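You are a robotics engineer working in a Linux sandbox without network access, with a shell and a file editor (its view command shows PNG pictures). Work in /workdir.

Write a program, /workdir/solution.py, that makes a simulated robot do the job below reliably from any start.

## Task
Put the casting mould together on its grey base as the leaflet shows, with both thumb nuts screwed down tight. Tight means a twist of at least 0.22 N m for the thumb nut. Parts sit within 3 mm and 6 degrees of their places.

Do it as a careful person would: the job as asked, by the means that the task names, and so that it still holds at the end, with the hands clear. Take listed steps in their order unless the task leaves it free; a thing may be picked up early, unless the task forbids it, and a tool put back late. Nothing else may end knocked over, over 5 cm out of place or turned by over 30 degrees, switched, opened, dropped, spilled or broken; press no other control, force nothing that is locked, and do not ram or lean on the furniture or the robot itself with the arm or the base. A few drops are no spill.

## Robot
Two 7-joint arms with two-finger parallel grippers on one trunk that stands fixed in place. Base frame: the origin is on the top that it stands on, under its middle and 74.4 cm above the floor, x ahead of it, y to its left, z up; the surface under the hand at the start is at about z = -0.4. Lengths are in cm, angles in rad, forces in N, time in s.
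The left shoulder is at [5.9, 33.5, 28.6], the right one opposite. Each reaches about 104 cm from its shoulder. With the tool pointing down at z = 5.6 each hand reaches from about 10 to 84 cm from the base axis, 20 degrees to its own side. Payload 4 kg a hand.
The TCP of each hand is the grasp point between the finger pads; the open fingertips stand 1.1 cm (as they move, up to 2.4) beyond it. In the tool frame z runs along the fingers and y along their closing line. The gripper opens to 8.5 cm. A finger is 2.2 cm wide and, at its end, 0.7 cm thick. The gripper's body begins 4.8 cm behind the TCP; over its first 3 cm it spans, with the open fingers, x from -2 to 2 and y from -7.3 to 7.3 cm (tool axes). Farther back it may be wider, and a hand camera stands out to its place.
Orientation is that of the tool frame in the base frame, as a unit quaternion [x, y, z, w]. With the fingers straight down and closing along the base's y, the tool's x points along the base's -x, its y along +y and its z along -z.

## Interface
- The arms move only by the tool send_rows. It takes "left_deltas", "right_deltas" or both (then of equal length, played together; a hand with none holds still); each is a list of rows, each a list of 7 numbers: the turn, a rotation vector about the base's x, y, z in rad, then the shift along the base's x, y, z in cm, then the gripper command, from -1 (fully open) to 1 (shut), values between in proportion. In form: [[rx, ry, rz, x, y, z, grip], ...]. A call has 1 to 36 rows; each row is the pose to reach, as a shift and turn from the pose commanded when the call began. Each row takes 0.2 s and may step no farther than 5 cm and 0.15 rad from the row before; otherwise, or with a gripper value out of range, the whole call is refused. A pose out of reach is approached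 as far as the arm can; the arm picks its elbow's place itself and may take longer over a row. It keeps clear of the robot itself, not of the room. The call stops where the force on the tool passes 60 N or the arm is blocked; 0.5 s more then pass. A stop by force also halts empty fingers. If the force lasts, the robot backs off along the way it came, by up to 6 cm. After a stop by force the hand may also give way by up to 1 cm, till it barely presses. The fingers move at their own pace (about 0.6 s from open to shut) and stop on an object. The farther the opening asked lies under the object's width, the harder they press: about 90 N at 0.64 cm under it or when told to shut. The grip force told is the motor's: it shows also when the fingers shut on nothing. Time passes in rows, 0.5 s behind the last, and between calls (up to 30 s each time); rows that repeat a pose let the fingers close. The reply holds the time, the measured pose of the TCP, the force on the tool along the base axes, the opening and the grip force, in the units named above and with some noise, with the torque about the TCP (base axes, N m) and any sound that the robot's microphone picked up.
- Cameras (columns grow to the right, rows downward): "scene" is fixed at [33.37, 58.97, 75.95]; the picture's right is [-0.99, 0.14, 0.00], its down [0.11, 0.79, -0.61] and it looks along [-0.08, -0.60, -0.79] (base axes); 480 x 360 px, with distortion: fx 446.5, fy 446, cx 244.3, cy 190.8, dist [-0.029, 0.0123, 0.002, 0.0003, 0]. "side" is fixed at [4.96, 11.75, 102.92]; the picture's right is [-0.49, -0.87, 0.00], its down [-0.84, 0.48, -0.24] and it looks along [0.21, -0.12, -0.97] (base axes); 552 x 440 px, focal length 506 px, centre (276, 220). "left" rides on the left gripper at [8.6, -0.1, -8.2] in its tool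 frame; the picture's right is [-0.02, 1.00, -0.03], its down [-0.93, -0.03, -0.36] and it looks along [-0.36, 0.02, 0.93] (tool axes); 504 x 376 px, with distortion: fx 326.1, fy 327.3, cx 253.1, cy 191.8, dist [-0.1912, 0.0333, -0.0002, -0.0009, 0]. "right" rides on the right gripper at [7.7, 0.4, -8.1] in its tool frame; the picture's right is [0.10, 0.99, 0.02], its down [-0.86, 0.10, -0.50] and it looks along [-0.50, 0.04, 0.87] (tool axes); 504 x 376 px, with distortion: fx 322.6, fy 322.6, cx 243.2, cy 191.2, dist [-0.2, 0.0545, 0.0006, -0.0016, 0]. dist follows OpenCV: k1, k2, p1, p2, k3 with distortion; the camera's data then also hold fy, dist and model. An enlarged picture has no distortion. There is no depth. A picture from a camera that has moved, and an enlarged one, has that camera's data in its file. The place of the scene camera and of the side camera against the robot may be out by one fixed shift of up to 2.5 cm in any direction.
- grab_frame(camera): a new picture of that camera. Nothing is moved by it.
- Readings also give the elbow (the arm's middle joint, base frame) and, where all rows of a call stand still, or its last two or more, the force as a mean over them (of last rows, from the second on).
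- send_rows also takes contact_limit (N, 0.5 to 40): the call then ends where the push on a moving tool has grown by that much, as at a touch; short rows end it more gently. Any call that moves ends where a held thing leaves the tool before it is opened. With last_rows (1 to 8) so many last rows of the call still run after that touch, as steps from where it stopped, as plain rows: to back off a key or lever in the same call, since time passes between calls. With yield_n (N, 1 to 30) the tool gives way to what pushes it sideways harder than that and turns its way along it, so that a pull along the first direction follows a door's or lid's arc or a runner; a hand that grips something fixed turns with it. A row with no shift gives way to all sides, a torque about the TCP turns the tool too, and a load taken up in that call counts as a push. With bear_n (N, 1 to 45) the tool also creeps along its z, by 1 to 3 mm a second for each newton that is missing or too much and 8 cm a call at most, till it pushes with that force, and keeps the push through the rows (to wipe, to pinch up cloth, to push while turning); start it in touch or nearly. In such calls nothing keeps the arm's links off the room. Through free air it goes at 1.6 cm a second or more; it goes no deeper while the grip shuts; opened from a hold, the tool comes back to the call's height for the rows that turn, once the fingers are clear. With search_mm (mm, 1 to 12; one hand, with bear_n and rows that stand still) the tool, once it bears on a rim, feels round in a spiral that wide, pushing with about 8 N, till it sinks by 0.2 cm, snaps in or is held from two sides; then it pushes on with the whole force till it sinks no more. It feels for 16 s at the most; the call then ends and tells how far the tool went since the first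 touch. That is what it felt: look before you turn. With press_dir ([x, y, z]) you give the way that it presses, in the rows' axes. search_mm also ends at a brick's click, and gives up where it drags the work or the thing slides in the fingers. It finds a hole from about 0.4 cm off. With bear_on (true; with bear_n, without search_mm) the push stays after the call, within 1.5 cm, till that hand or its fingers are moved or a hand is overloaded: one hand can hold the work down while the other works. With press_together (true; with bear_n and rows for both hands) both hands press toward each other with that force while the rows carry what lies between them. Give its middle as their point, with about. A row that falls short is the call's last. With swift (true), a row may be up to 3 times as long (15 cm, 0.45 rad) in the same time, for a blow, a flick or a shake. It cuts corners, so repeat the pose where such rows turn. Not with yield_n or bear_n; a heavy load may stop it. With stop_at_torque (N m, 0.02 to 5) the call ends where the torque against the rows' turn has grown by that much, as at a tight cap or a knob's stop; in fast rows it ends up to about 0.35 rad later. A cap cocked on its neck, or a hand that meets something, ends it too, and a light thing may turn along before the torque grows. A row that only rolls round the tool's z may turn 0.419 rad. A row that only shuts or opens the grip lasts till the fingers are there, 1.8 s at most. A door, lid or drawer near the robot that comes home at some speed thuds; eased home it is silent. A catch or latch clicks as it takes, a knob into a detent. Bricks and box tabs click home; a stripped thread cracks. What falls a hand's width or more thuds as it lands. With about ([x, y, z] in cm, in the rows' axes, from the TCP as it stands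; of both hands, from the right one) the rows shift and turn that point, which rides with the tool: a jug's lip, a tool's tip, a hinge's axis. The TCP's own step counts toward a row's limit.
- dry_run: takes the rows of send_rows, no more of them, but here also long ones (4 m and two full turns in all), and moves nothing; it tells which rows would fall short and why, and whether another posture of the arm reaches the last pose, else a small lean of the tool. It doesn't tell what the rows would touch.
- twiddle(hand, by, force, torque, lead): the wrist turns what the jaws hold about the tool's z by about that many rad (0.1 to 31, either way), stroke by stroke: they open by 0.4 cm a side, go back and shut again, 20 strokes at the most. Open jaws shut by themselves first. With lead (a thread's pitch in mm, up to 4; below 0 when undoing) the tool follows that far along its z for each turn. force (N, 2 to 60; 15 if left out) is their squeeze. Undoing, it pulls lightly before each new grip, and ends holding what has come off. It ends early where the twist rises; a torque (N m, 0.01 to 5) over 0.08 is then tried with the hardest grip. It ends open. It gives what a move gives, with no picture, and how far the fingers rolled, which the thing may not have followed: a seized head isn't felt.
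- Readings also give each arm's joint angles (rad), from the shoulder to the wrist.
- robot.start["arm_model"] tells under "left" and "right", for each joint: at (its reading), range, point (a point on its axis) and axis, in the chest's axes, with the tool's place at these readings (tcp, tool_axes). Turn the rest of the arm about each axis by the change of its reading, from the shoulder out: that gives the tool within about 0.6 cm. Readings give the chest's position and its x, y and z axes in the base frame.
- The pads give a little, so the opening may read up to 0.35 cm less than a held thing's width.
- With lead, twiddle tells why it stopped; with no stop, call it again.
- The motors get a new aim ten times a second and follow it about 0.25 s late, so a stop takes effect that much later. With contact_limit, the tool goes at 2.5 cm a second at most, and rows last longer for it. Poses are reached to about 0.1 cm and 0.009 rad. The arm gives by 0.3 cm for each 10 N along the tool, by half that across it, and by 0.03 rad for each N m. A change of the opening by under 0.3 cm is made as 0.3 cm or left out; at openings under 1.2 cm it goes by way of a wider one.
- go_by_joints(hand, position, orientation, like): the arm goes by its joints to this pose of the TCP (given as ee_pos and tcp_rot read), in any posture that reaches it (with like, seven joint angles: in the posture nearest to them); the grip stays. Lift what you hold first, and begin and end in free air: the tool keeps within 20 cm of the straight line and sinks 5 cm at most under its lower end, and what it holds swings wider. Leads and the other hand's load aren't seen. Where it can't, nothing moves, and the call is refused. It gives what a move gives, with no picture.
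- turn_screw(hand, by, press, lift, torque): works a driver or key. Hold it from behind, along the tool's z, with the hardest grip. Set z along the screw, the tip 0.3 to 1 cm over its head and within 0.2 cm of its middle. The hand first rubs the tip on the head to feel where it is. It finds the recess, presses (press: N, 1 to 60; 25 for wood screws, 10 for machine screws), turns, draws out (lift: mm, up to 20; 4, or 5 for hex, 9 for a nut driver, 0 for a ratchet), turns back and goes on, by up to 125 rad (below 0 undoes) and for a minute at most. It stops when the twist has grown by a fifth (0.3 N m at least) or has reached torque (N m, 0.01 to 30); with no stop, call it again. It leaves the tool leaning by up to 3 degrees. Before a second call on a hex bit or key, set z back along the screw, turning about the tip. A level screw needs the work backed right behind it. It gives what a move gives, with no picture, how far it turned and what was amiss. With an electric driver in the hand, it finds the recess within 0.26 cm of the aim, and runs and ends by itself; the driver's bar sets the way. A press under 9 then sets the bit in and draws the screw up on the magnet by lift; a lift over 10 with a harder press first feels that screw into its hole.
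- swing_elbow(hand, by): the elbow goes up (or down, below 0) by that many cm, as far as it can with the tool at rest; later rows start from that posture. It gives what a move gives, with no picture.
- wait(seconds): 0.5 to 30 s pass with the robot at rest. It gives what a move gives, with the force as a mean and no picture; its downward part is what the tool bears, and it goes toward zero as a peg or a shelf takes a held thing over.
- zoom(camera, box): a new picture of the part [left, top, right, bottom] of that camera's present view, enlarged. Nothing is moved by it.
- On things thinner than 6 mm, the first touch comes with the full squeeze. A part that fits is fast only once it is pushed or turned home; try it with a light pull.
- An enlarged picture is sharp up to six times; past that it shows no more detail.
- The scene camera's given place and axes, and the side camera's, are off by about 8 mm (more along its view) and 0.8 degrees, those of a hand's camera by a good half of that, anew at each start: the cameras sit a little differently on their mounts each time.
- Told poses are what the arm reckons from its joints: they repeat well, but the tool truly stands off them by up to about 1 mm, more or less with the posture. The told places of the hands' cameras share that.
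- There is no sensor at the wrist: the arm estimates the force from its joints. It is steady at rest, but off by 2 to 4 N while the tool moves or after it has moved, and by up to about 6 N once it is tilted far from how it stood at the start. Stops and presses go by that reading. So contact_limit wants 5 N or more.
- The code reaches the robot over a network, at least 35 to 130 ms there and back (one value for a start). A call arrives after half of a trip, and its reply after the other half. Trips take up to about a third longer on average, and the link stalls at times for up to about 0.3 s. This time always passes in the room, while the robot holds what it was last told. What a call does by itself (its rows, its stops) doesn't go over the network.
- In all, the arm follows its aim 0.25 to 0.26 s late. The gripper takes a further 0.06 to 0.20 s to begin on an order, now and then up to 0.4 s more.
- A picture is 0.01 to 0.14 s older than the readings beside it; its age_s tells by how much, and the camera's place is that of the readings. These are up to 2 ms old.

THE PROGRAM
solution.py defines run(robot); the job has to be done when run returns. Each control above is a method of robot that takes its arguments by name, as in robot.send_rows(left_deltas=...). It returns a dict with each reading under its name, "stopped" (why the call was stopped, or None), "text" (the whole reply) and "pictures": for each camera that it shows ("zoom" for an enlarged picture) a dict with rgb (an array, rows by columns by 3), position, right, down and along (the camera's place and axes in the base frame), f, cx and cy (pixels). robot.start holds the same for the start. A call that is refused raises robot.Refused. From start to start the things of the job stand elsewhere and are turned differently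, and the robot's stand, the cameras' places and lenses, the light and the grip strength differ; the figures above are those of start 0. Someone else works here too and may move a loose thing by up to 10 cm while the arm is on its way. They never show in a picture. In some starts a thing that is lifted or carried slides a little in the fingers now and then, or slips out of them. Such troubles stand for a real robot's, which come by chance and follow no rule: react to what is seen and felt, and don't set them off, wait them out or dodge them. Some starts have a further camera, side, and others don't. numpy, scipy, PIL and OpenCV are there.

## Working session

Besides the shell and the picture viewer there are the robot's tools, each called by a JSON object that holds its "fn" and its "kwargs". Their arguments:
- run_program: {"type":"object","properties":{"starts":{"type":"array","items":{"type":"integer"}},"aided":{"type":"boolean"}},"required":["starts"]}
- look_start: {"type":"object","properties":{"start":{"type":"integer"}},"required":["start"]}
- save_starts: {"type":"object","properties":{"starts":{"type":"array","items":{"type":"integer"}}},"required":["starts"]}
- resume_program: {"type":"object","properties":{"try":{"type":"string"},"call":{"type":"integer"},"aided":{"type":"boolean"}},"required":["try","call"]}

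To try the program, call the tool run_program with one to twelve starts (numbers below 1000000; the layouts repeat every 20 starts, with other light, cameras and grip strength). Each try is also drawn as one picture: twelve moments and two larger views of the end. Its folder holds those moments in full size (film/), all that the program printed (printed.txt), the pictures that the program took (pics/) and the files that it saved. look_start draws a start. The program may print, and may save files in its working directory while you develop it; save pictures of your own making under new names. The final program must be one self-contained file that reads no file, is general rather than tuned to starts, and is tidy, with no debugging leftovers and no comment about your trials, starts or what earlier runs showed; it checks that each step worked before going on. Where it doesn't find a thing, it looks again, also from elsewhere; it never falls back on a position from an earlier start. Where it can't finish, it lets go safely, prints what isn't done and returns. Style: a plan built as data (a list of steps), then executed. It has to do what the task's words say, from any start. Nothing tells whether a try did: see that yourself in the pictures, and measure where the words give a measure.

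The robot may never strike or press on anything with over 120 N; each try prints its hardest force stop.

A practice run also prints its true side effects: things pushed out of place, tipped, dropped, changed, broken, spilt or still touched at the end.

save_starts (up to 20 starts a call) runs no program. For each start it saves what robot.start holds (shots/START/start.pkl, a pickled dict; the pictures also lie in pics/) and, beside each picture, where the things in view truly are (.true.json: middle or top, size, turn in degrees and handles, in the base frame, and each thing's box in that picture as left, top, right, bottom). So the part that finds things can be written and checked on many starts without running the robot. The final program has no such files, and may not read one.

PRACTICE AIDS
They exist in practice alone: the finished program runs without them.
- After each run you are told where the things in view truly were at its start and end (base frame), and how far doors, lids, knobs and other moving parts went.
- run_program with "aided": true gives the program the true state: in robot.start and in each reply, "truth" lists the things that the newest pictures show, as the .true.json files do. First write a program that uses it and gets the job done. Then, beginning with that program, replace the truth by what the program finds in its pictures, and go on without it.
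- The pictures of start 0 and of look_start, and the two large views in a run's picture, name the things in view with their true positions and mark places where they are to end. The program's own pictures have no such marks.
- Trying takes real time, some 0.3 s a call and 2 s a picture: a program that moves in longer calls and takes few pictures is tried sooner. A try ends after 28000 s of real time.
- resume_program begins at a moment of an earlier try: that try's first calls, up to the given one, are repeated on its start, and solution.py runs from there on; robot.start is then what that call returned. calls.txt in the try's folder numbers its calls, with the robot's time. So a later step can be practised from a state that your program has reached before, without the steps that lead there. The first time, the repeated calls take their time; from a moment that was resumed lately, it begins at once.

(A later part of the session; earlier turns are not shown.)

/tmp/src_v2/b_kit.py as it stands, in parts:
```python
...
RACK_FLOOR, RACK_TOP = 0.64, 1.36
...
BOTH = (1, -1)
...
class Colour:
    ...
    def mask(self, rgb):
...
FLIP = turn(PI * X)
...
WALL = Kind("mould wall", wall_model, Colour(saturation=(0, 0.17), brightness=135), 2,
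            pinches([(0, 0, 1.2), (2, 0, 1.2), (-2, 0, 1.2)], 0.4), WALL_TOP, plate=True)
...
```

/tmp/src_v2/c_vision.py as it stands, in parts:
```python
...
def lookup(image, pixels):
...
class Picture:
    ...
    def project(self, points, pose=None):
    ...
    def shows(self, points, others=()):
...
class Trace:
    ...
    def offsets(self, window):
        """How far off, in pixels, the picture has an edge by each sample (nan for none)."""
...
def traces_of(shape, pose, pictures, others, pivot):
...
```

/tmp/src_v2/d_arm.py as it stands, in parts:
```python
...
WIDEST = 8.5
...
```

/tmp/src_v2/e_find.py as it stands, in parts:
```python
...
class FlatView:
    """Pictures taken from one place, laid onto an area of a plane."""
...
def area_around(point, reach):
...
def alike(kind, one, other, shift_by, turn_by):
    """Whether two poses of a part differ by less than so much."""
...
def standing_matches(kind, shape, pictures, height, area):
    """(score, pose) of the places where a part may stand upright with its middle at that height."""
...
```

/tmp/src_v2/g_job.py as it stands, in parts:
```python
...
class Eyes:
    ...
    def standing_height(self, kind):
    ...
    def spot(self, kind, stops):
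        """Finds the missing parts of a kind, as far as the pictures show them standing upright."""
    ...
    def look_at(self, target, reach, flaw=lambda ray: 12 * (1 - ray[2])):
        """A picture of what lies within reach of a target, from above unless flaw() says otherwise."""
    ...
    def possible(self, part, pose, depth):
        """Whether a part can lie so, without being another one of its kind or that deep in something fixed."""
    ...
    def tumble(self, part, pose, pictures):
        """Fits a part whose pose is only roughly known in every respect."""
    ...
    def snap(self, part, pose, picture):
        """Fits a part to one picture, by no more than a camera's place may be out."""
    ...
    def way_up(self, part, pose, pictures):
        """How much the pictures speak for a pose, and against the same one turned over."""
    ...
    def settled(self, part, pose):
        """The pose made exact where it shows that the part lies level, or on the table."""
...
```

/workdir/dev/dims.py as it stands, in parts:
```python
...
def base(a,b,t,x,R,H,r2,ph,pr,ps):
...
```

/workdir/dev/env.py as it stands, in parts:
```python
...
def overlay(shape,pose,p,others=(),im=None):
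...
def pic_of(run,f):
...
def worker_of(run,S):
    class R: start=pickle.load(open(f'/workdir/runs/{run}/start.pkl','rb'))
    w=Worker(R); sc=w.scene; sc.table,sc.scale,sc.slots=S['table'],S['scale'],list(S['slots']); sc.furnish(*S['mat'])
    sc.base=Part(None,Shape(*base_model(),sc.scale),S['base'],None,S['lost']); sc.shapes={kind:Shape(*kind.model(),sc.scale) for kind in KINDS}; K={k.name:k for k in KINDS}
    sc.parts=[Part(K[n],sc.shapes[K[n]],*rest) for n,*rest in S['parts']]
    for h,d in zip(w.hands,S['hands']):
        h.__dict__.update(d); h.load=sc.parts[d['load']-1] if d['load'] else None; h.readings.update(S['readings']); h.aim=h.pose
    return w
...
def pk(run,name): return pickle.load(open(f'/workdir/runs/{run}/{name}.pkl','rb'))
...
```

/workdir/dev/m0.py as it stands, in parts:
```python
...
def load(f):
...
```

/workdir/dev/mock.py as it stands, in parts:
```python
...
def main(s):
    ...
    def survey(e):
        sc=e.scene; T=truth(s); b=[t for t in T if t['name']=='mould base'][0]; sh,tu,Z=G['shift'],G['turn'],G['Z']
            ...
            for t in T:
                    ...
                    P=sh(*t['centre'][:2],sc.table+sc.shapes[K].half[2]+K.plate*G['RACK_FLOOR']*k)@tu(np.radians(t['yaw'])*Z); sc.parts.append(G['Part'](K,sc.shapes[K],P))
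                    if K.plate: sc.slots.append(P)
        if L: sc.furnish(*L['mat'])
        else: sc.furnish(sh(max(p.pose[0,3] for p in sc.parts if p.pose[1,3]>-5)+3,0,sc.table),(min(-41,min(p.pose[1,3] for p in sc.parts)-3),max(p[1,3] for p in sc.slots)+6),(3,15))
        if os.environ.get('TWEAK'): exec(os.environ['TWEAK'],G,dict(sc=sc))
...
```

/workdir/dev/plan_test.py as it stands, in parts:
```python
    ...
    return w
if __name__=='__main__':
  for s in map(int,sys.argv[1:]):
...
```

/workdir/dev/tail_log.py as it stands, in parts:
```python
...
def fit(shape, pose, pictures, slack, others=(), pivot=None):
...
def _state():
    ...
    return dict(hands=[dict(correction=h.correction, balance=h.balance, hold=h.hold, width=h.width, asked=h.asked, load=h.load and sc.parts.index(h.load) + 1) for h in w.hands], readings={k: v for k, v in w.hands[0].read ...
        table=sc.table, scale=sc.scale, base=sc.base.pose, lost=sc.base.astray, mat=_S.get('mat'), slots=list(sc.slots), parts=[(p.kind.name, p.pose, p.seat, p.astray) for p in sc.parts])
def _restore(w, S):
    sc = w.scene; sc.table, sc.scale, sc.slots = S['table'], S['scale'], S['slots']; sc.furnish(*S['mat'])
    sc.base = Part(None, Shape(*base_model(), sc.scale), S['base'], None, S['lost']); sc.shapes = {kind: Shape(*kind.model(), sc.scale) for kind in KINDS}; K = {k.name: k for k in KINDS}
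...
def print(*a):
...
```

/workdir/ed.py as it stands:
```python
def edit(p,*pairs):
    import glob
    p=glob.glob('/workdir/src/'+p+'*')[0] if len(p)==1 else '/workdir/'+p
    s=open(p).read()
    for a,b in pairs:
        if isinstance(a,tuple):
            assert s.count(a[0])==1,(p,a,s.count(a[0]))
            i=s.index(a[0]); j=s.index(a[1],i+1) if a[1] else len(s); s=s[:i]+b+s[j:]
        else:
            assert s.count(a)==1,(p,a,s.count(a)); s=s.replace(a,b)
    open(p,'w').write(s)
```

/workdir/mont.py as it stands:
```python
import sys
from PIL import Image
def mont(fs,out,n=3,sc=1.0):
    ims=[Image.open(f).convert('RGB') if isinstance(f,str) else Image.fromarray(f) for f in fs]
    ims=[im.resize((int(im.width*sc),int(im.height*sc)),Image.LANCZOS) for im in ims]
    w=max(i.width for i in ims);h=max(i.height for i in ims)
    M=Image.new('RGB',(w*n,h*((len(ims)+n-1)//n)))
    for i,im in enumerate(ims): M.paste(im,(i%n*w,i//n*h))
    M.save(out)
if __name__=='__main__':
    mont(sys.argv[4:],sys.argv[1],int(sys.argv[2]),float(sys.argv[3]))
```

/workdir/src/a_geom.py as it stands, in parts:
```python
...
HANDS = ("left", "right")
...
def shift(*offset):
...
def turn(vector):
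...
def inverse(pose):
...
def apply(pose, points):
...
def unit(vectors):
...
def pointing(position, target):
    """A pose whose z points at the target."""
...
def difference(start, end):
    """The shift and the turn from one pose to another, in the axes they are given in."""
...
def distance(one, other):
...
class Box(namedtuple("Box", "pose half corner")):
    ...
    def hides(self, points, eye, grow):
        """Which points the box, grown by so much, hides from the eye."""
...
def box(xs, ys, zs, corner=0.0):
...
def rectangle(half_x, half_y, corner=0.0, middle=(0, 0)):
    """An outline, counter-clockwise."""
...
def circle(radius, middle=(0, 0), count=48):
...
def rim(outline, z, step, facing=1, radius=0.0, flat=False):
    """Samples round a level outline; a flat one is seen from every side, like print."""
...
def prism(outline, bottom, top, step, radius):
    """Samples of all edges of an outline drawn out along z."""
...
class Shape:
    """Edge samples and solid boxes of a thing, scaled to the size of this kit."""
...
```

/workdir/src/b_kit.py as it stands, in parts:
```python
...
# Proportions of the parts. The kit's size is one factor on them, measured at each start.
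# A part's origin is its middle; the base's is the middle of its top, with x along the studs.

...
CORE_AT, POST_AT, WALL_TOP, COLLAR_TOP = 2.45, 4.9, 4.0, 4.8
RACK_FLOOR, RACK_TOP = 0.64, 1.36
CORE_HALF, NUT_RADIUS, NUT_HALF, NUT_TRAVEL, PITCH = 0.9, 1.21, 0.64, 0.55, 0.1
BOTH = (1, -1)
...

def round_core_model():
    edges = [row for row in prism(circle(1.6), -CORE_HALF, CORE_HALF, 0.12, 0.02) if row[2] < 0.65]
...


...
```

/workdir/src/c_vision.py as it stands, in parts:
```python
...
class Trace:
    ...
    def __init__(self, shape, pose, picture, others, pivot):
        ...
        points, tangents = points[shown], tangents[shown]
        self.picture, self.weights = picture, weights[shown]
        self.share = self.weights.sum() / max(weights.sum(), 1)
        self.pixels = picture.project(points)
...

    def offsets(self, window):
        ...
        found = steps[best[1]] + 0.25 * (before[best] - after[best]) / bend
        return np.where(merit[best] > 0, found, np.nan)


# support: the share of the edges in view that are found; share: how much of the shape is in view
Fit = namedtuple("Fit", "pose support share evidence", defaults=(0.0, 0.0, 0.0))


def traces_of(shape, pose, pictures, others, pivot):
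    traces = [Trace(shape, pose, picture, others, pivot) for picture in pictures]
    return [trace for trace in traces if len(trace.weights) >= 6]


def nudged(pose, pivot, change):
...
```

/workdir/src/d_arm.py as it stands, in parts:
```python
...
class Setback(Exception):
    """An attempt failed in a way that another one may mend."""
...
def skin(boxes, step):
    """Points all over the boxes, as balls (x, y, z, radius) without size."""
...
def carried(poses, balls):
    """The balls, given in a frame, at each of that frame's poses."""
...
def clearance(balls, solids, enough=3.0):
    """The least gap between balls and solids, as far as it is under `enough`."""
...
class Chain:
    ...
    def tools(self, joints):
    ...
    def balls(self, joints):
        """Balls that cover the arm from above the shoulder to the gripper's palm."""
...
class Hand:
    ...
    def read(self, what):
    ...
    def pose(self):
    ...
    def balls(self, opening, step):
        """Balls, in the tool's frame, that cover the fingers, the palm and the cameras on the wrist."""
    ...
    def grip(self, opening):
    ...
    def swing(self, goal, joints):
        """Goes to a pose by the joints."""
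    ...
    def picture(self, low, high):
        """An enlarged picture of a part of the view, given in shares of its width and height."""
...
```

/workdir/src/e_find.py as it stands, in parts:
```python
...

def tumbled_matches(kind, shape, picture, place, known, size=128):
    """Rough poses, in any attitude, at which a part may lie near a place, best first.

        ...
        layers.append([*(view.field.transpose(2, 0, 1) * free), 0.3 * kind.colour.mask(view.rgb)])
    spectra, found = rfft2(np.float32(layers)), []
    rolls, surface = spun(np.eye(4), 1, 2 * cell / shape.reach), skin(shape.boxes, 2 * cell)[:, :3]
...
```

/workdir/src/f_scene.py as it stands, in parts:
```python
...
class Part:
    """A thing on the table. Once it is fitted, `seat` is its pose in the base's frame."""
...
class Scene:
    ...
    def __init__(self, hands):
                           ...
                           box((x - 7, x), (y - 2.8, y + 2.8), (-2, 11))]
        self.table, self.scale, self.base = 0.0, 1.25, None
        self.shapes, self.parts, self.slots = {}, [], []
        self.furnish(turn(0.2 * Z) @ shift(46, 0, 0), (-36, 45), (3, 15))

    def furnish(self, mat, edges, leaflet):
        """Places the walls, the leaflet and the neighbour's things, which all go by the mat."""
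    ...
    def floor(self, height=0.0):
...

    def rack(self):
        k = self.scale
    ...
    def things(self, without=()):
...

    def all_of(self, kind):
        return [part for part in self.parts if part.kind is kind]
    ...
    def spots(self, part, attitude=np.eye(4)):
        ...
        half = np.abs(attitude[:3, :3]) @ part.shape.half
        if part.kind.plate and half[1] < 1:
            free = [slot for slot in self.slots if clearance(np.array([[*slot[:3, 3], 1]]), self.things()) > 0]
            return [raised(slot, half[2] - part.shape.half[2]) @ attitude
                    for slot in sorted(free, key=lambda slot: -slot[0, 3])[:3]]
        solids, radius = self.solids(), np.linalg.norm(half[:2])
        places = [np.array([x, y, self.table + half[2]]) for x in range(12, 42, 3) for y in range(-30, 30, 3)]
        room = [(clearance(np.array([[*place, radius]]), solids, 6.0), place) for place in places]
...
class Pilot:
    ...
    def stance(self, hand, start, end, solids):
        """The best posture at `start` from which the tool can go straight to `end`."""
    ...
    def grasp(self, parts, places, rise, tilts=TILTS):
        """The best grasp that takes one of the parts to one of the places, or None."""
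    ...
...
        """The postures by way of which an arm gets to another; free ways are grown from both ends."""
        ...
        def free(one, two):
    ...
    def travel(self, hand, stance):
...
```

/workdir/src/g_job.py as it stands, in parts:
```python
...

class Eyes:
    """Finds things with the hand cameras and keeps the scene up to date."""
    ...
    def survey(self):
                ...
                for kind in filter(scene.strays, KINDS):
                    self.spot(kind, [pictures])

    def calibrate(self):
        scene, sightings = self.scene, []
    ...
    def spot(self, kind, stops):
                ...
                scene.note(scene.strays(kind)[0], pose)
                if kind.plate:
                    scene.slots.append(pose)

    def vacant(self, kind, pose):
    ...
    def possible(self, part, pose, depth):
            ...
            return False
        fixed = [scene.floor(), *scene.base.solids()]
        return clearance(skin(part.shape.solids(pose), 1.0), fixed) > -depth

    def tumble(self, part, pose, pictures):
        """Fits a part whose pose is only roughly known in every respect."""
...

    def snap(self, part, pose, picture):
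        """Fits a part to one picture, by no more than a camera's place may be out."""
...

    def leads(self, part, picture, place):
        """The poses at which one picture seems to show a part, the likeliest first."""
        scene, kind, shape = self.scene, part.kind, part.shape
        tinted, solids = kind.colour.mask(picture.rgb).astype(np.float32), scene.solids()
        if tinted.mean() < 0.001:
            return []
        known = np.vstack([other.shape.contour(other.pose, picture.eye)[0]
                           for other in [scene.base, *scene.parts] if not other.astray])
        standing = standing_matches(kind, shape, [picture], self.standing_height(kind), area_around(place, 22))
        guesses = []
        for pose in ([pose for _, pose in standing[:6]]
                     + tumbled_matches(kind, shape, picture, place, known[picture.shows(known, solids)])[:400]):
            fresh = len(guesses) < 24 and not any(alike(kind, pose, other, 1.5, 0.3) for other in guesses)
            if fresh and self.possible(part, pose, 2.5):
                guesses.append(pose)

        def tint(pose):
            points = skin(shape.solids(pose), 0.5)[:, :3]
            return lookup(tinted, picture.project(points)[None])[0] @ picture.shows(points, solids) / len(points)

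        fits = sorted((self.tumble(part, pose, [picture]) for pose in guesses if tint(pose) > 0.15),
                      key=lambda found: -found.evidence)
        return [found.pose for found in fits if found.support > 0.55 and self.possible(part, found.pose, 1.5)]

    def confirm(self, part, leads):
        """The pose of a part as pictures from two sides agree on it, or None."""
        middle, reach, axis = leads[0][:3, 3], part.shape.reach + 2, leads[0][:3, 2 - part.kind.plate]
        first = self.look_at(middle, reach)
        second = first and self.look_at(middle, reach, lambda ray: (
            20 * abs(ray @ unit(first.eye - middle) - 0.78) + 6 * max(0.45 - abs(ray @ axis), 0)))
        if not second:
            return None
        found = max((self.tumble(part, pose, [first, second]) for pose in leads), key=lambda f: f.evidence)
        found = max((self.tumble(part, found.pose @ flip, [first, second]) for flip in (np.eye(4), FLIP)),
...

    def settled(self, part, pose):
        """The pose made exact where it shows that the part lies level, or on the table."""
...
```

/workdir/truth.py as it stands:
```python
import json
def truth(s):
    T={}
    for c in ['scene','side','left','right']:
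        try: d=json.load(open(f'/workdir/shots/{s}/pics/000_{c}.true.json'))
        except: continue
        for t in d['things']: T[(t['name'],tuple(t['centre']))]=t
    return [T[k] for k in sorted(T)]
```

```bash
cd /workdir && cp -r src /tmp/src_v2 && cat > /tmp/e.py <<'EOF'
from ed import edit
edit('d',
('''def fingertip(opening):''','''class Refusal(Setback):
    """The robot would not do what was asked."""


def fingertip(opening):'''),
('''raise Setback(f"the {self.name} arm refused {control}: {refusal}") from None''','''raise Refusal(f"the {self.name} arm refused {control}: {refusal}") from None'''),
)
edit('f',
('''def along_pads(tool, direction):''','''def at_ease(tool):
    """Whether the tool points no higher than level, with the wrist away from the trunk."""
    x, y, _ = apply(tool, -WRIST * Z)
    return tool[2, 2] < 0.05 and (x > 10 or x > -5 and abs(y) > 25)


def along_pads(tool, direction):'''),
('''CARRY_HEIGHT = 11.5
''','''CARRY_HEIGHT = 11.5
WRIST = 30.0  # how far the wrist is behind the TCP
'''),
('''        self.tried = []  # gates that were used; a further attempt prefers others
''','''        self.tried = []    # gates that were used; a further attempt prefers others
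        self.refused = []  # postures that the robot would not go to
'''),
('''            if costs[i] < best.cost:
''','''            if costs[i] < best.cost and all(np.abs(first[i] - joints).max() > 0.25 for joints in self.refused):
'''),
('''            outward = tool[1, 2] * BOTH[HANDS.index(hand.name)]
            if tool[2, 2] > 0.4 or outward > 0.3 or clearance(carried([tool], hand.balls(WIDEST, 2.0)), solids) < 2:
                return None
            hover = self.stance(hand, tool @ shift(-11 * Z), tool, solids)
''','''            back, outward = tool @ shift(-11 * Z), tool[1, 2] * BOTH[HANDS.index(hand.name)]
            if not at_ease(back) or outward > 0.3 or clearance(carried([tool], hand.balls(WIDEST, 2.0)), solids) < 2:
                return None
            hover = self.stance(hand, back, tool, solids)
'''),
('''            for attitude in Rotation.random(1500, self.random).as_rotvec():
                place = shift(self.random.uniform((22, -15, 14), (42, 20, 42))) @ turn(attitude)
''','''            attitudes = Rotation.random(8000, self.random)
            lowered = np.maximum(*(attitudes.apply(grip[:3, 2])[:, 2] for grip in (giver.hold, grasp.grip))) < 0.05
            for attitude in attitudes[lowered].as_rotvec()[:700]:
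                place = shift(self.random.uniform((22, -15, 14), (42, 20, 42))) @ turn(attitude)
'''),
('''    def route(self, hand, end):''','''    def route(self, hand, end, direct):'''),
('''        if free(start, end):
''','''        if direct and free(start, end):
'''),
('''            if via[3] < 0.4 or not free(via, via):''','''            if via[3] < 0.4 or not at_ease(hand.chain.tools(via[None])[0]) or not free(via, via):'''),
(('''    def travel(self, hand, stance):''',None),'''    def travel(self, hand, stance):
        """Takes an arm to a stance, by another way where the robot refuses one."""
        if np.abs(stance.joints - hand.joints).max() < 0.002:
            return
        for direct in (True, False, False, False):
            with suppress(Refusal):
                for joints in self.route(hand, stance.joints, direct):
                    hand.swing(hand.chain.tools(joints[None])[0], joints)
                hand.swing(stance.pose, stance.joints)
                return
        self.refused.append(stance.joints)
        raise Setback(f"the robot found no way for the {hand.name} arm")
'''),
)
edit('a',('from dataclasses','from contextlib import suppress\nfrom dataclasses'))
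EOF
PYTHONPATH=. python3 /tmp/e.py; cat > dev/t.py <<'EOF'
exec(open('/workdir/dev/env.py').read())
D=pk('021_start8','leads_382'); print(D['truth'][:3])
import collections
for run in sorted(glob.glob('runs/0*')):
    run=run.split('/')[-1]; fs=glob.glob(f'runs/{run}/leads_*.pkl')
    if fs: print(run,collections.Counter(D['state']['parts'][D['part']][0] for D in (pickle.load(open(f,'rb')) for f in fs)), len(glob.glob(f'runs/{run}/confirm_*.pkl')))
EOF
python3 dev/t.py
```

```text
[{'name': 'mould base', 'centre': [28.9, 5.7, 4.2], 'size': [24.8, 18.3, 9.8], 'yaw': -92.0, 'tilt': 0, 'foot_top_z': [-0.7, 9.1]}, {'name': 'round core', 'centre': [32.1, 2.4, 2.9], 'size': [4.3, 4.3, 2.4], 'yaw': 122.0, 'tilt': 0, 'foot_top_z': [1.7, 4.1]}, {'name': 'corner post', 'centre': [22.1, -0.6, 3.7], 'size': [2.2, 2.2, 6.7], 'yaw': -2.0, 'tilt': 0, 'foot_top_z': [0.4, 7.1]}]
017_start0 Counter({'round core': 1}) 0
017_start1 Counter({'round core': 1}) 0
017_start2 Counter({'round core': 1}) 0
017_start3 Counter({'round core': 1}) 0
017_start4 Counter({'round core': 1}) 0
017_start6 Counter({'round core': 1}) 0
018_start2 Counter({'mould wall': 1}) 1
018_start4 Counter({'mould wall': 1}) 2
021_start10 Counter({'round core': 1}) 1
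021_start11 Counter({'thumb nut': 47, 'square core': 3, 'corner post': 1, 'round core': 1, 'mould wall': 1}) 56
021_start5 Counter({'blue divider': 8, 'square core': 1, 'corner post': 1, 'mould wall': 1, 'pouring collar': 1}) 13
021_start7 Counter({'square core': 2, 'round core': 1}) 3
021_start8 Counter({'mould wall': 61, 'square core': 2, 'round core': 1, 'corner post': 1}) 124
021_start9 Counter({'round core': 4, 'square core': 3, 'mould wall': 1, 'corner post': 1, 'yellow divider': 1, 'thumb nut': 1}) 9
```

```bash
cd /workdir && cat >> dev/env.py <<'EOF'
def stray_truth(D):
    name=D['state']['parts'][D['part']][0]; known=[p[1][:3,3] for p in D['state']['parts'] if p[0]==name and not p[3]]
    return [t for t in D.get('truth') or [] if t['name']==name and all(np.linalg.norm(k-t['centre'])>0.8 for k in known)]
def lead_cases(runs='021_*'):
    for f in sorted(glob.glob(f'/workdir/runs/{runs}/leads_*.pkl'),key=lambda f:(f.split('/')[-2],int(f.split('_')[-1][:-4]))):
        yield f.split('/')[-2],int(f.split('_')[-1][:-4]),pickle.load(open(f,'rb'))
EOF
cat > dev/t.py <<'EOF'
exec(open('/workdir/dev/env.py').read())
seen={}
for run,n,D in lead_cases():
    T=stray_truth(D); name=D['state']['parts'][D['part']][0]
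    for t in T:
        d=np.linalg.norm(np.array(t['centre'][:2])-D['place'][:2])
        key=(run,name,tuple(np.round(D['place'][:2])))
        if d<12 and key not in seen: seen[key]=1; print(run[9:],n,name,t['centre'],t['tilt'],'off %.0f'%d)
EOF
python3 dev/t.py
```

```text
10 122 round core [23.6, 23.6, 3.0] 180 off 6
11 70 square core [41.5, 7.0, 0.5] 0 off 3
11 74 square core [41.5, 7.0, 0.5] 0 off 3
11 84 square core [41.5, 7.0, 0.5] 0 off 11
11 154 round core [41.4, 15.1, 1.3] 88 off 8
11 240 corner post [31.4, -3.7, 2.4] 0 off 5
11 354 mould wall [25.6, 35.6, 3.5] 0 off 2
5 87 square core [-4.3, -26.9, 0.9] 0 off 9
5 186 corner post [30.8, 10.7, 3.2] 90 off 3
5 364 mould wall [22.6, 14.2, 4.7] 90 off 6
5 455 blue divider [38.9, 37.5, 3.3] 0 off 0
5 472 blue divider [39.3, 37.2, 3.3] 11 off 0
5 490 blue divider [24.6, 15.9, 8.7] 16 off 2
5 498 blue divider [24.6, 15.9, 8.7] 16 off 6
5 505 blue divider [24.6, 15.9, 8.7] 16 off 9
5 595 pouring collar [20.3, -9.8, 1.5] 5 off 7
7 109 square core [29.1, -4.0, 2.7] 180 off 5
7 114 square core [29.1, -4.0, 2.7] 180 off 4
7 183 round core [27.7, -2.3, 2.7] 180 off 8
8 174 round core [41.8, -3.9, 1.4] 90 off 11
8 261 corner post [38.9, -5.5, 2.7] 0 off 5
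8 382 mould wall [31.4, 31.6, 3.2] 47 off 7
8 393 mould wall [31.4, 31.6, 3.2] 47 off 5
8 408 mould wall [31.4, 31.6, 3.2] 47 off 10
9 81 square core [41.9, 18.0, 1.6] 90 off 3
9 157 round core [44.3, 2.0, 1.0] 0 off 4
9 226 corner post [10.0, 15.4, 2.9] 0 off 1
9 349 mould wall [35.6, 9.4, 0.2] 90 off 9
```

```bash
cd /workdir && cat > dev/t.py <<'EOF'
exec(open('/workdir/dev/env.py').read())
def silhouette(p,solids):
    m=np.zeros(p.raw.shape[:2],np.uint8)
    for s in solids:
        o=rectangle(*s.half[:2],s.corner); P=apply(s.pose,np.r_[np.c_[o,np.full(len(o),s.half[2])],np.c_[o,np.full(len(o),-s.half[2])]])
        if ((P-p.eye)@p.pose[:3,2]).min()>1: cv2.fillConvexPoly(m,cv2.convexHull(np.round(p.project(P)).astype(np.int32)),1)
    return m
want={('8',382),('5',186),('5',364),('5',490),('5',595),('11',70),('8',261)}; ims=[]; got=set()
for run,n,D in lead_cases():
    name=D['state']['parts'][D['part']][0]
    if (run[9:],n) in want or (name in('thumb nut','yellow divider') and (run,name) not in got):
        got.add((run,name)); w=worker_of(run,D['state']); part=w.scene.parts[D['part']]; p=pic_of(run,D['pic'])
        t=part.kind.colour.mask(p.rgb); k=silhouette(p,w.scene.things()+p.fingers)>0
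        im=p.rgb.clip(0,255).astype(np.uint8); m=np.zeros_like(im); m[k]=(0,0,120); m[t&k]=(90,90,200); m[t&~k]=255
        ims.append(cv2.resize(np.hstack([im,m]),(600,224),interpolation=cv2.INTER_AREA)); print(run,n,name)
Image.fromarray(np.vstack([np.hstack(ims[i:i+2]) for i in range(0,10,2)])).save('v/a.png')
EOF
python3 dev/t.py
```

```text
021_start11 70 square core
021_start11 554 thumb nut
021_start5 186 corner post
021_start5 364 mould wall
021_start5 490 blue divider
021_start5 595 pouring collar
021_start8 261 corner post
021_start8 382 mould wall
021_start9 518 yellow divider
021_start9 610 thumb nut
```

View /workdir/v/a.png

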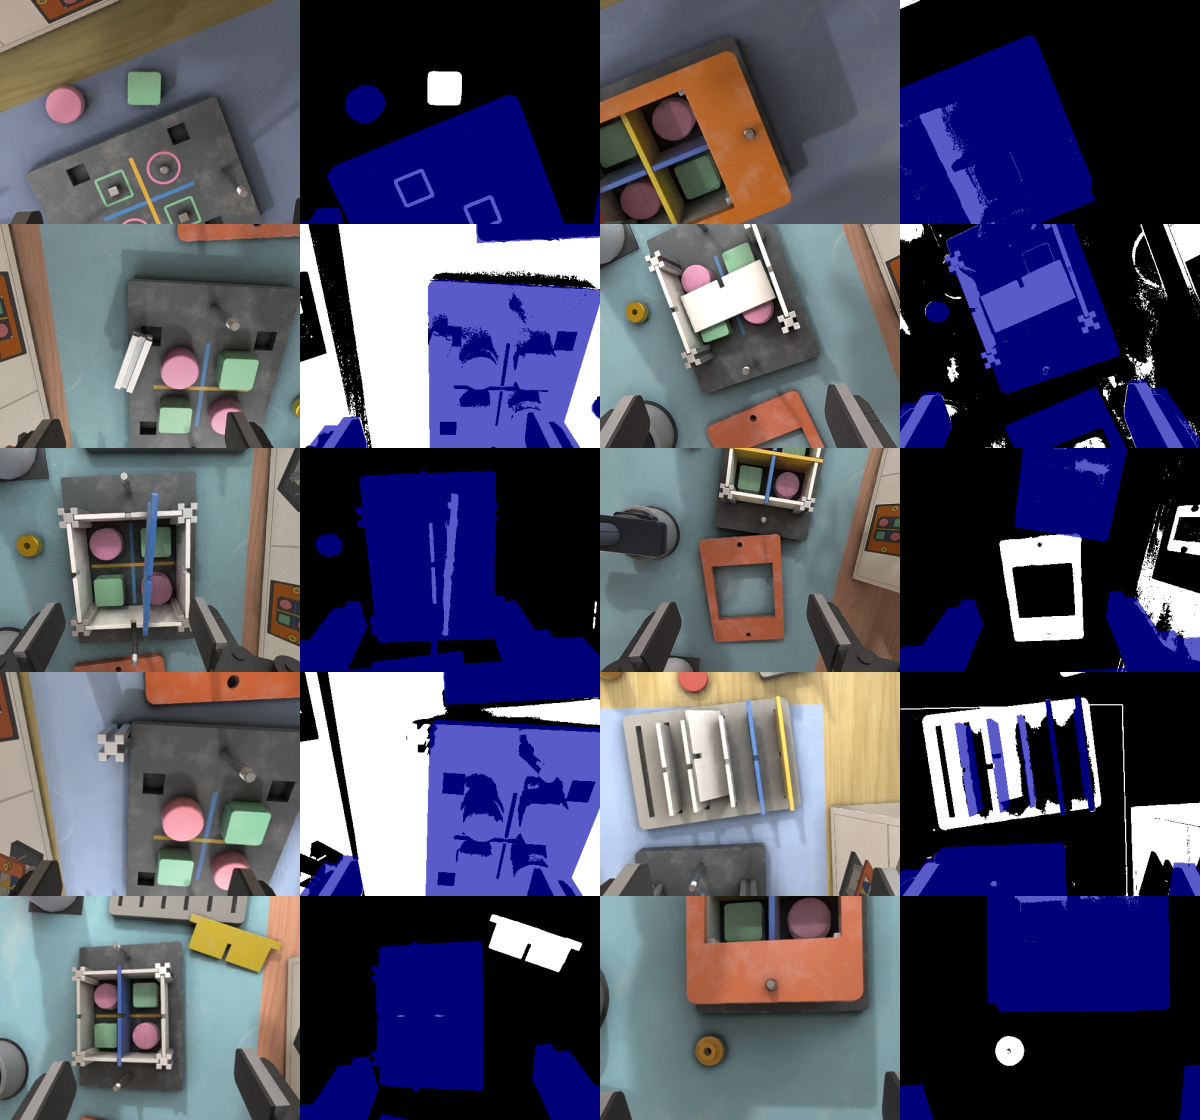

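```bash
cd /workdir && cat > dev/t.py <<'EOF'
exec(open('/workdir/dev/env.py').read())
best={}
for run,n,D in lead_cases():
    S=D['state']; c=np.mean([s[:3,3] for s in S['slots']],0); d=np.linalg.norm(c[:2]-D['place'][:2])+0.3*np.linalg.norm(D['pic']['cam'][:2,3]-c[:2])
    if d<best.get(run,(14,))[0]: best[run]=(d,n,D)
ims=[]
for run,(d,n,D) in best.items():
    w=worker_of(run,D['state']); sc=w.scene; k=sc.scale; p=pic_of(run,D['pic']); P=np.array([s[:3,3] for s in sc.slots]); c=P.mean(0)
    v=np.linalg.svd((P-c)[:,:2])[2][0]; v*=np.sign(v[0]); F=shift(*c[:2],sc.table+RACK_TOP*k)@turn(np.arctan2(v[1],v[0])*Z)
    print(run,n,k,np.round(sorted((apply(inverse(F),P)[:,:2]/k).tolist()),2).tolist())
    V=FlatView([p],F,k/25,[(-11*k,-7*k),(10.99*k,6.99*k)]); im=np.ascontiguousarray(V.rgb.clip(0,255).astype(np.uint8))
    for x in range(-10,11):
        for y in range(-6,7): cv2.circle(im,((x+11)*25,(y+7)*25),1,(255,0,0),-1)
    ims.append(im)
ims+=[ims[0]*0]*(len(ims)%2)
Image.fromarray(np.vstack([np.hstack(ims[i:i+2]) for i in range(0,len(ims),2)])).save('v/a.png')
EOF
python3 dev/t.py
```

```text
021_start11 354 1.1553028710340127 [[-7.24, 0.0], [-4.35, -0.0], [-1.45, -0.0], [1.45, -0.01], [4.35, 0.01], [7.25, -0.0]]
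021_start5 472 1.3311600484566621 [[-7.25, 0.0], [-4.35, -0.0], [-1.45, -0.0], [1.46, 0.0], [4.35, 0.01], [7.24, -0.0]]
021_start8 393 1.3415880581143647 [[-7.26, -0.01], [-4.36, -0.0], [-1.43, 0.01], [1.47, 0.01], [4.34, -0.02], [7.24, 0.0]]
```

View /workdir/v/a.png

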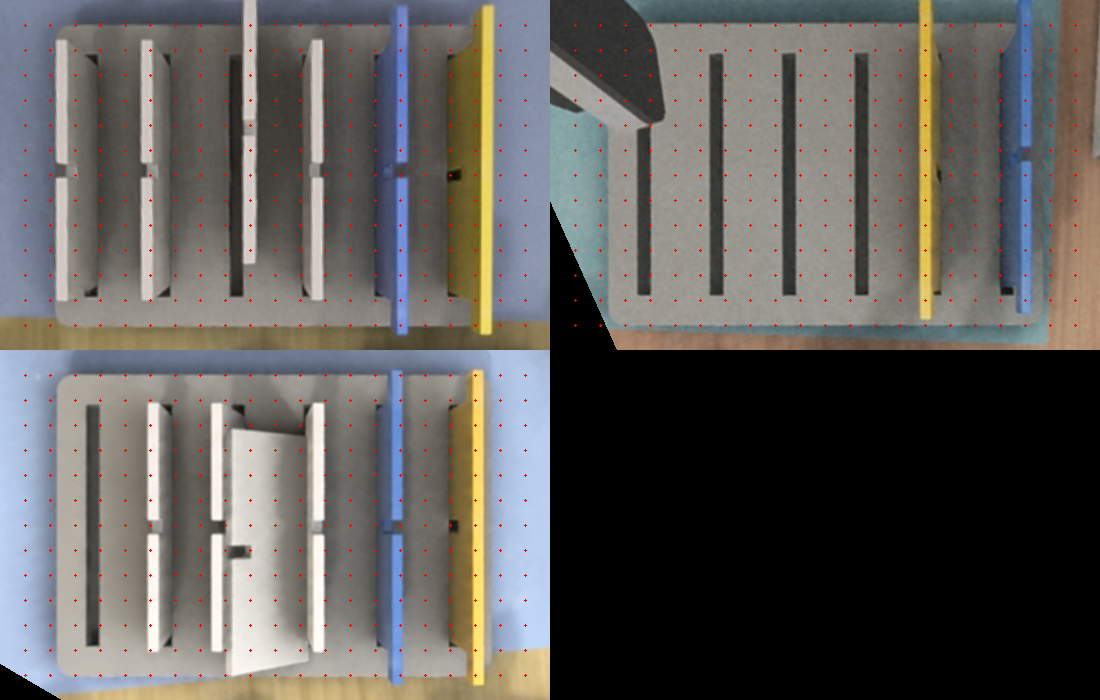

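```bash
cd /workdir && cat > /tmp/e.py <<'EOF'
from ed import edit
edit('b',
('''RACK_FLOOR, RACK_TOP = 0.64, 1.36
''','''RACK_FLOOR, RACK_TOP, RACK_SLOTS = 0.64, 1.36, 2.9 * (np.arange(6) - 2.5)
'''),
('''def round_core_model():''','''def rack_model():
    edges = prism(rectangle(6.0, 8.7, 0.6), 0, RACK_TOP, 0.35, 0.05)
    edges += [row for y in RACK_SLOTS for row in rim(rectangle(4.8, 0.27, 0, (0, y)), RACK_TOP, 0.35, flat=True)]
    bars = np.sort(np.r_[-8.7, 8.7, RACK_SLOTS - 0.27, RACK_SLOTS + 0.27]).reshape(-1, 2)
    return edges, ([box((-6, 6), ys, (0, RACK_TOP)) for ys in bars] + [box((-6, 6), (-8.7, 8.7), (0, RACK_FLOOR))]
                   + [box((4.8 * i, 6 * i), (-8.7, 8.7), (0, RACK_TOP)) for i in BOTH])


def round_core_model():'''),
("# A part's origin is its middle; the base's is the middle of its top, with x along the studs.",
 "# A part's origin is its middle; the base's is the middle of its top, with x along the studs,\n# and the rack's the middle of its foot."),
)
edit('c',
('''        self.picture, self.weights = picture, weights[shown]
''','''        self.picture, self.points, self.weights = picture, points, weights[shown]
'''),
('''        return np.where(merit[best] > 0, found, np.nan)
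''','''        return np.where(merit[best] > 0, found, np.nan)

    def found(self, within):
        """Which samples have an edge within so many cm of them."""
        window = max(1.2, within * self.zoom)
        return np.abs(np.nan_to_num(self.offsets(window), nan=np.inf)) < window

    def lengths(self):
        """How many pixels of edge each sample stands for."""
        gaps = np.linalg.norm(np.diff(self.pixels, axis=0), axis=1)
        return np.minimum(np.r_[np.inf, gaps], np.r_[gaps, np.inf]).clip(0, 0.9 * self.zoom)
'''),
)
edit('e',
(('def tumbled_matches(','    spectra, found = rfft2'),'''class Backdrop:
    """A picture in which a part is sought, with the edges that the known things account for."""

    def __init__(self, picture, scene, part):
        self.picture, self.shape, self.solids = picture, part.shape, scene.solids([part])
        self.screens = scene.stand + scene.room
        self.tinted = part.kind.colour.mask(picture.rgb).astype(np.float32)
        self.points, self.votes = np.zeros((0, 3)), np.zeros(0)
        bare = np.ones(self.tinted.shape, np.uint8)
        for thing in scene.known([part]):
            for trace in traces_of(thing.shape, thing.pose, [picture], scene.solids([part, thing]), thing.pose):
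                lengths = trace.lengths()
                ends = np.stack([trace.pixels + 0.6 * i * lengths[:, None] * trace.along for i in BOTH], 1)
                cv2.polylines(bare, np.round(ends).astype(np.int32), False, 0)
                self.points = np.r_[self.points, trace.points]
                self.votes = np.r_[self.votes, np.where(trace.found(0.12), -1, 0.5) * lengths * trace.weights]
        self.room = cv2.distanceTransform(bare, cv2.DIST_L2, 3)

    def layers(self, view):
        """The edges and the part's colour in a flat view; known edges count for little."""
        pixels = self.picture.project(view.points)
        shown = self.picture.shows(view.points.reshape(-1, 3), self.screens).reshape(view.seen.shape)
        cell = np.linalg.norm(np.diff(pixels, axis=0), axis=2).mean()
        fresh = np.clip((lookup(self.room, pixels) - 1) / (1.5 * cell), 0.3, 1)
        return np.array([*(view.field.transpose(2, 0, 1) * fresh), 0.3 * lookup(self.tinted, pixels)]) * shown

    def tint(self, pose):
        """The share of the part that shows in its colour."""
        points = skin(self.shape.solids(pose), 0.5)[:, :3]
        points = points[self.picture.shows(points, self.solids)]
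        return lookup(self.tinted, self.picture.project(points)[None]).mean() if len(points) else 0.0

    def merit(self, pose):
        """How much more the picture is explained with the part at that pose, from about -1 to 1."""
        for trace in traces_of(self.shape, pose, [self.picture], self.solids, pose):
            fresh = lookup(self.room, trace.pixels[None])[0] > max(2, 0.1 * trace.zoom)
            lengths = trace.lengths() * trace.weights
            covered = np.any([b.hides(self.points, self.picture.eye, -0.1) for b in self.shape.solids(pose)], 0)
            votes = lengths @ np.where(trace.found(0.03), 0.2 + 0.8 * fresh, -1) + self.votes @ covered
            return votes / lengths.sum() * np.sqrt(trace.share) + 0.6 * min(self.tint(pose) - 0.6, 0)
        return -1.0


def tumbled_matches(kind, shape, backdrop, place, size=128):
    """Rough poses, in any attitude, at which a part may lie near a place, best first."""
    cell, eye = np.clip(shape.reach / 16, 0.17, 0.5), backdrop.picture.eye
    planes = [pointing(place + lift * unit(eye - place), eye) @ shift(-(X + Y) * cell * size / 2)
              for lift in (0, 2.5, 5, 7.5)]
    layers = [backdrop.layers(FlatView([backdrop.picture], plane, cell, [(0, 0), (cell * (size - 0.5),) * 2]))
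              for plane in planes]
'''),
)
edit('f',
('''        self.table, self.scale, self.base = 0.0, 1.25, None
        self.shapes, self.parts, self.slots = {}, [], []
''','''        self.table, self.scale, self.base, self.rack = 0.0, 1.25, None, None
        self.shapes, self.parts = {}, []
'''),
(('    def rack(self):','    def all_of('),'''    def place_rack(self):
        """Places the rack under the plates that stand in it."""
        poses = [part.pose for part in self.parts if part.kind.plate and not part.astray]
        if len(poses) > 1:
            first, last = max(itertools.combinations(poses, 2), key=lambda pair: distance(*pair))
            x, y = difference(first, last)[:2]
            pose = shift(first[0, 3] + x / 2, first[1, 3] + y / 2, self.table) @ turn(np.arctan2(-x, y) * Z)
            self.rack = Part(None, Shape(*rack_model(), self.scale), pose)

    def known(self, without=()):
        return [part for part in (self.base, self.rack, *self.parts)
                if part and part not in without and (part is self.base or not part.astray)]

    def things(self, without=()):
        return [solid for part in self.known(without) for solid in part.solids()]

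    def solids(self, without=()):
        return self.stand + self.room + self.things(without)

'''),
(('''        if part.kind.plate and half[1] < 1:''','''        solids, radius = self.solids()'''),'''        if part.kind.plate and half[1] < 1:
            slots = [self.rack.pose @ shift(0, y, RACK_FLOOR * self.scale + half[2]) @ attitude
                     for y in RACK_SLOTS * self.scale]
            free = [slot for slot in slots if clearance(np.array([[*slot[:3, 3], 1]]), self.things()) > 0]
            return sorted(free, key=lambda slot: -slot[0, 3])[:3]
'''),
)
edit('g',
('''                if kind.plate:
                    scene.slots.append(pose)
''',''),
('''                    self.spot(kind, [pictures])
''','''                    self.spot(kind, [pictures])
        scene.place_rack()
'''),
('''        fixed = [scene.floor(), *scene.base.solids()]''','''        fixed = [scene.floor(), *scene.base.solids(), *scene.rack.solids()]'''),
(('    def tumble(self','    def snap('),'''    def tumble(self, part, pose, backdrops):
        """Fits a part whose pose is only roughly known in every respect."""
        pictures = [backdrop.picture for backdrop in backdrops]
        for slack in (1.0, 0.4):
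            pose = fit(part.shape, pose, pictures, slack * np.array([0.6, 0.6, 2, 0.22, 0.22, 0.12]),
                       self.scene.solids([part]), pointing(pose[:3, 3], pictures[0].eye)).pose
        return Lead(np.mean([b.merit(self.snap(part, pose, b.picture).pose) for b in backdrops]), pose)

'''),
(('    def leads(self','    def settled('),'''    def leads(self, part, picture, place):
        """The poses at which one picture seems to show a part, the likeliest first."""
        kind, shape, backdrop = part.kind, part.shape, Backdrop(picture, self.scene, part)
        if backdrop.tinted.mean() < 0.001:
            return []
        standing = standing_matches(kind, shape, [picture], self.standing_height(kind), area_around(place, 22))
        guesses = []
        for pose in [pose for _, pose in standing[:6]] + tumbled_matches(kind, shape, backdrop, place)[:400]:
            fresh = len(guesses) < 24 and not any(alike(kind, pose, other, 1.5, 0.3) for other in guesses)
            if fresh and self.possible(part, pose, 2.5) and backdrop.tint(pose) > 0.15:
                guesses.append(pose)
        leads = sorted((self.tumble(part, pose, [backdrop]) for pose in guesses), key=lambda lead: -lead.merit)
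        return [lead for lead in leads if lead.merit > 0 and self.possible(part, lead.pose, 1.5)]

    def confirm(self, part, leads):
        """The pose of a part as pictures from two sides agree on it, or None."""
        middle, reach, axis = leads[0][:3, 3], part.shape.reach + 2, leads[0][:3, 2 - part.kind.plate]
        first = self.look_at(middle, reach)
        second = first and self.look_at(middle, reach, lambda ray: (
            20 * abs(ray @ unit(first.eye - middle) - 0.78) + 6 * max(0.45 - abs(ray @ axis), 0)))
        if not second:
            return None
        backdrops = [Backdrop(picture, self.scene, part) for picture in (first, second)]
        found = max((self.tumble(part, pose, backdrops) for pose in leads), key=lambda lead: lead.merit)
        found = max((self.tumble(part, found.pose @ flip, backdrops) for flip in (np.eye(4), FLIP)),
                    key=lambda lead: lead.merit)
        self.last = found
        if found.merit < 0.2 or not self.possible(part, found.pose, 0.5):
            return None
        overturned = self.way_up(part, found.pose, [first, second]) < 0
        return self.settled(part, found.pose @ FLIP if overturned else found.pose)

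'''),
('''class Eyes:''','''Lead = namedtuple("Lead", "merit pose")


class Eyes:'''),
)
edit('dev/env.py',
("sc.table,sc.scale,sc.slots=S['table'],S['scale'],list(S['slots']); sc.furnish(*S['mat'])",
 "sc.table,sc.scale=S['table'],S['scale']; sc.furnish(*S['mat'])\n    if 'slots' in S: sc.parts=[Part(WALL,None,P) for P in S['slots']]; sc.place_rack()\n    else: sc.rack=Part(None,Shape(*rack_model(),sc.scale),S['rack'])"))
edit('dev/tail_log.py',
("slots=list(sc.slots)","rack=sc.rack.pose"),
("sc.table, sc.scale, sc.slots = S['table'], S['scale'], S['slots']; sc.furnish(*S['mat'])",
 "sc.table, sc.scale = S['table'], S['scale']; sc.furnish(*S['mat'])\n    if 'slots' in S: sc.parts = [Part(WALL, None, P) for P in S['slots']]; sc.place_rack()\n    else: sc.rack = Part(None, Shape(*rack_model(), sc.scale), S['rack'])"))
edit('dev/mock.py',
("                    if K.plate: sc.slots.append(P)\n","        sc.place_rack()\n"),
("max(p[1,3] for p in sc.slots)","max(p.pose[1,3] for p in sc.parts if p.kind.plate)"))
EOF
PYTHONPATH=. python3 /tmp/e.py; cat > dev/leads_test.py <<'EOF'
exec(open('/workdir/dev/env.py').read())
# leads_test.py pos|neg|start:call ... [half]
args=sys.argv[1:]; half=int(args.pop()) if args[-1] in '01' else None; seen=set(); i=0
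for run,n,D in lead_cases(os.environ.get('RUNS','021_*')):
    T=stray_truth(D); name=D['state']['parts'][D['part']][0]
    t=min(T,key=lambda t:np.linalg.norm(t['centre'][:2]-D['place'][:2]),default=None)
    pos=t is not None and np.linalg.norm(t['centre'][:2]-D['place'][:2])<12
    key=(run,name,tuple(np.round(D['place'][:2])),tuple(np.round(D['pic']['cam'][:2,3]/8)))
    if key in seen: continue
    seen.add(key)
    if not (('pos' in args and pos) or ('neg' in args and not pos) or f'{run[9:]}:{n}' in args): continue
    i+=1
    if half is not None and i%2!=half: continue
    w=worker_of(run,D['state']); part=w.scene.parts[D['part']]; p=pic_of(run,D['pic']); t0=time.time()
    L=w.eyes.leads(part,p,D['place'])
    def err(P):
        if t is None: return 99,0
        d=P[:3,3]-t['centre']; r=unit(P[:3,3]-p.eye); a=np.degrees(np.arccos(np.clip(P[2,2],-1,1))); return np.linalg.norm(d-(d@r)*r*.7),min(abs(a-t['tilt']),abs(180-a-t['tilt']))
    print(f'{run[9:]}:{n}',name.split()[0][0]+name.split()[1][:4],'%.0fs'%(time.time()-t0),' '.join('%.2f%s'%(l.merit,'*%.0f'%err(l.pose)[1] if err(l.pose)[0]<1.2 else '') for l in L[:5]),flush=True)
EOF
(python3 dev/leads_test.py pos 0 > /tmp/o0 2>&1 & python3 dev/leads_test.py pos 1 > /tmp/o1 2>&1; wait); cat /tmp/o0 /tmp/o1 | sort
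```

```text
10:122 rcore 5s 1.00*4 1.00*4 1.00*2 0.93*4 0.93*5
11:154 rcore 5s 1.00*2 1.00*1 1.00*0 1.00*0 0.08*0
11:240 cpost 7s 0.92*0 0.34
11:354 mwall 8s 0.69*3 0.58*8 0.50 0.39 0.31
11:70 score 6s 1.00*6 1.00*9 0.98*2 0.90*61 0.90*61
11:74 score 6s 1.00*5 1.00*3 0.89*61 0.89*61 0.89*56
11:84 score 6s 0.97*1 0.84*66 0.77*72 0.75*18 0.72
5:186 cpost 7s 0.84*1 0.81*0 0.73*3 0.68*5 0.67*2
5:364 mwall 9s 1.26*0 1.18*15 1.16*15 1.15*15 1.09*16
5:455 bdivi 12s 0.39*1 0.36*2 0.22
5:472 bdivi 10s 0.97*8 0.97*8 0.36 0.02
5:490 bdivi 7s 0.48 0.05
5:498 bdivi 6s 0.74 0.52 0.49 0.49 0.36
5:505 bdivi 8s 0.68 0.59 0.58 0.53 0.49
5:595 pcoll 10s 0.94*0 0.94*0 0.94*0 0.94*0 0.94*0
5:87 score 6s 0.98*2 0.82*23 0.82*22 0.81*20 0.76*12
7:109 score 5s 1.00*5 1.00*4 1.00*3 1.00*6 1.00*3
7:114 score 6s 0.84*1 0.84*1 0.77*18 0.76*48 0.74*32
7:183 rcore 5s 0.90*5 0.89*6 0.88*1 0.87*1 0.81*9
8:174 rcore 5s 1.00*1 0.97*4 0.84*3 0.81*5 0.71*8
8:261 cpost 7s 0.88*0 0.32 0.32 0.12
8:382 mwall 9s 0.47 0.45 0.42 0.37 0.36
8:393 mwall 9s 0.47 0.31 0.26 0.22 0.16*28
8:408 mwall 9s 0.33 0.30 0.20*29 0.19*28 0.09
8:675 mwall 9s 0.47 0.44 0.38 0.31*31 0.28
8:741 mwall 9s 0.31*8 0.27 0.22 0.19*29 0.18*17
8:884 mwall 8s 0.69 0.52 0.46 0.38 0.36
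9:157 rcore 5s 0.93*4 0.92*7 0.89*2 0.89*2 0.80*4
9:226 cpost 7s 1.00*0
9:349 mwall 9s 1.00*0 1.00*9 1.00*1 1.00*2 0.94*9
9:81 score 6s 1.00*6 0.98*5 0.80*6 0.80*5 0.80*3
```

```bash
cd /workdir && cat > dev/leads_view.py <<'EOF'
exec(open('/workdir/dev/env.py').read())
rows=[]
def crop(shape,pose,p,others,text,size=280):
    im=overlay(shape,pose,p,others); c=p.project(pose[None,:3,3])[0]*2; r=(shape.reach+1.5)*2*p.focal[0]/np.linalg.norm(pose[:3,3]-p.eye)
    im=cv2.resize(cv2.getRectSubPix(im,(int(2*r),)*2,tuple(c.tolist())),(size,size),interpolation=cv2.INTER_AREA); cv2.putText(im,text,(3,15),0,.5,(0,0,0),3); cv2.putText(im,text,(3,15),0,.5,(255,255,0),1); return im
if __name__=='__main__':
  for a in sys.argv[1:]:
    s,n=a.split(':'); run=s if '_' in s else '021_start'+s; D=pk(run,'leads_'+n); w=worker_of(run,D['state']); part=w.scene.parts[D['part']]; p=pic_of(run,D['pic'])
    L=w.eyes.leads(part,p,D['place'])[:3]; B=Backdrop(p,w.scene,part); T=stray_truth(D)
    if T:
        t=T[0]; print(t)
        H=[shift(t['centre'])@turn(np.radians(t['yaw'])*Z)@turn(np.radians(t['tilt'])*np.r_[a,0]) for a in circle(1,count=8)]
        L=[max((w.eyes.tumble(part,h,[B]) for h in H),key=lambda l:l.merit-distance(l.pose,H[0])*.1)]+L
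    rows.append(np.hstack([crop(part.shape,l.pose,p,B.solids,'%s %.2f z%.1f t%.2f c%.1f'%(a,l.merit,l.pose[2,3],B.tint(l.pose),clearance(skin(part.shape.solids(l.pose),.5),w.scene.things([part])))) for l in (L*4)[:4]]))
  Image.fromarray(np.vstack(rows)).save('v/a.png')
EOF
python3 dev/leads_view.py 8:382 8:884 5:490 5:498
```

```text
{'name': 'mould wall', 'centre': [31.4, 31.6, 3.2], 'size': [11.9, 0.5, 5.3], 'yaw': 95.0, 'tilt': 47, 'foot_top_z': [1.2, 5.2]}
{'name': 'mould wall', 'centre': [31.4, 31.6, 3.2], 'size': [11.9, 0.5, 5.3], 'yaw': 95.0, 'tilt': 47, 'foot_top_z': [1.2, 5.2]}
{'name': 'blue divider', 'centre': [24.6, 15.9, 8.7], 'size': [15.0, 0.5, 5.3], 'yaw': -97.0, 'tilt': 16, 'foot_top_z': [4.1, 13.3]}
{'name': 'blue divider', 'centre': [24.6, 15.9, 8.7], 'size': [15.0, 0.5, 5.3], 'yaw': -97.0, 'tilt': 16, 'foot_top_z': [4.1, 13.3]}
```

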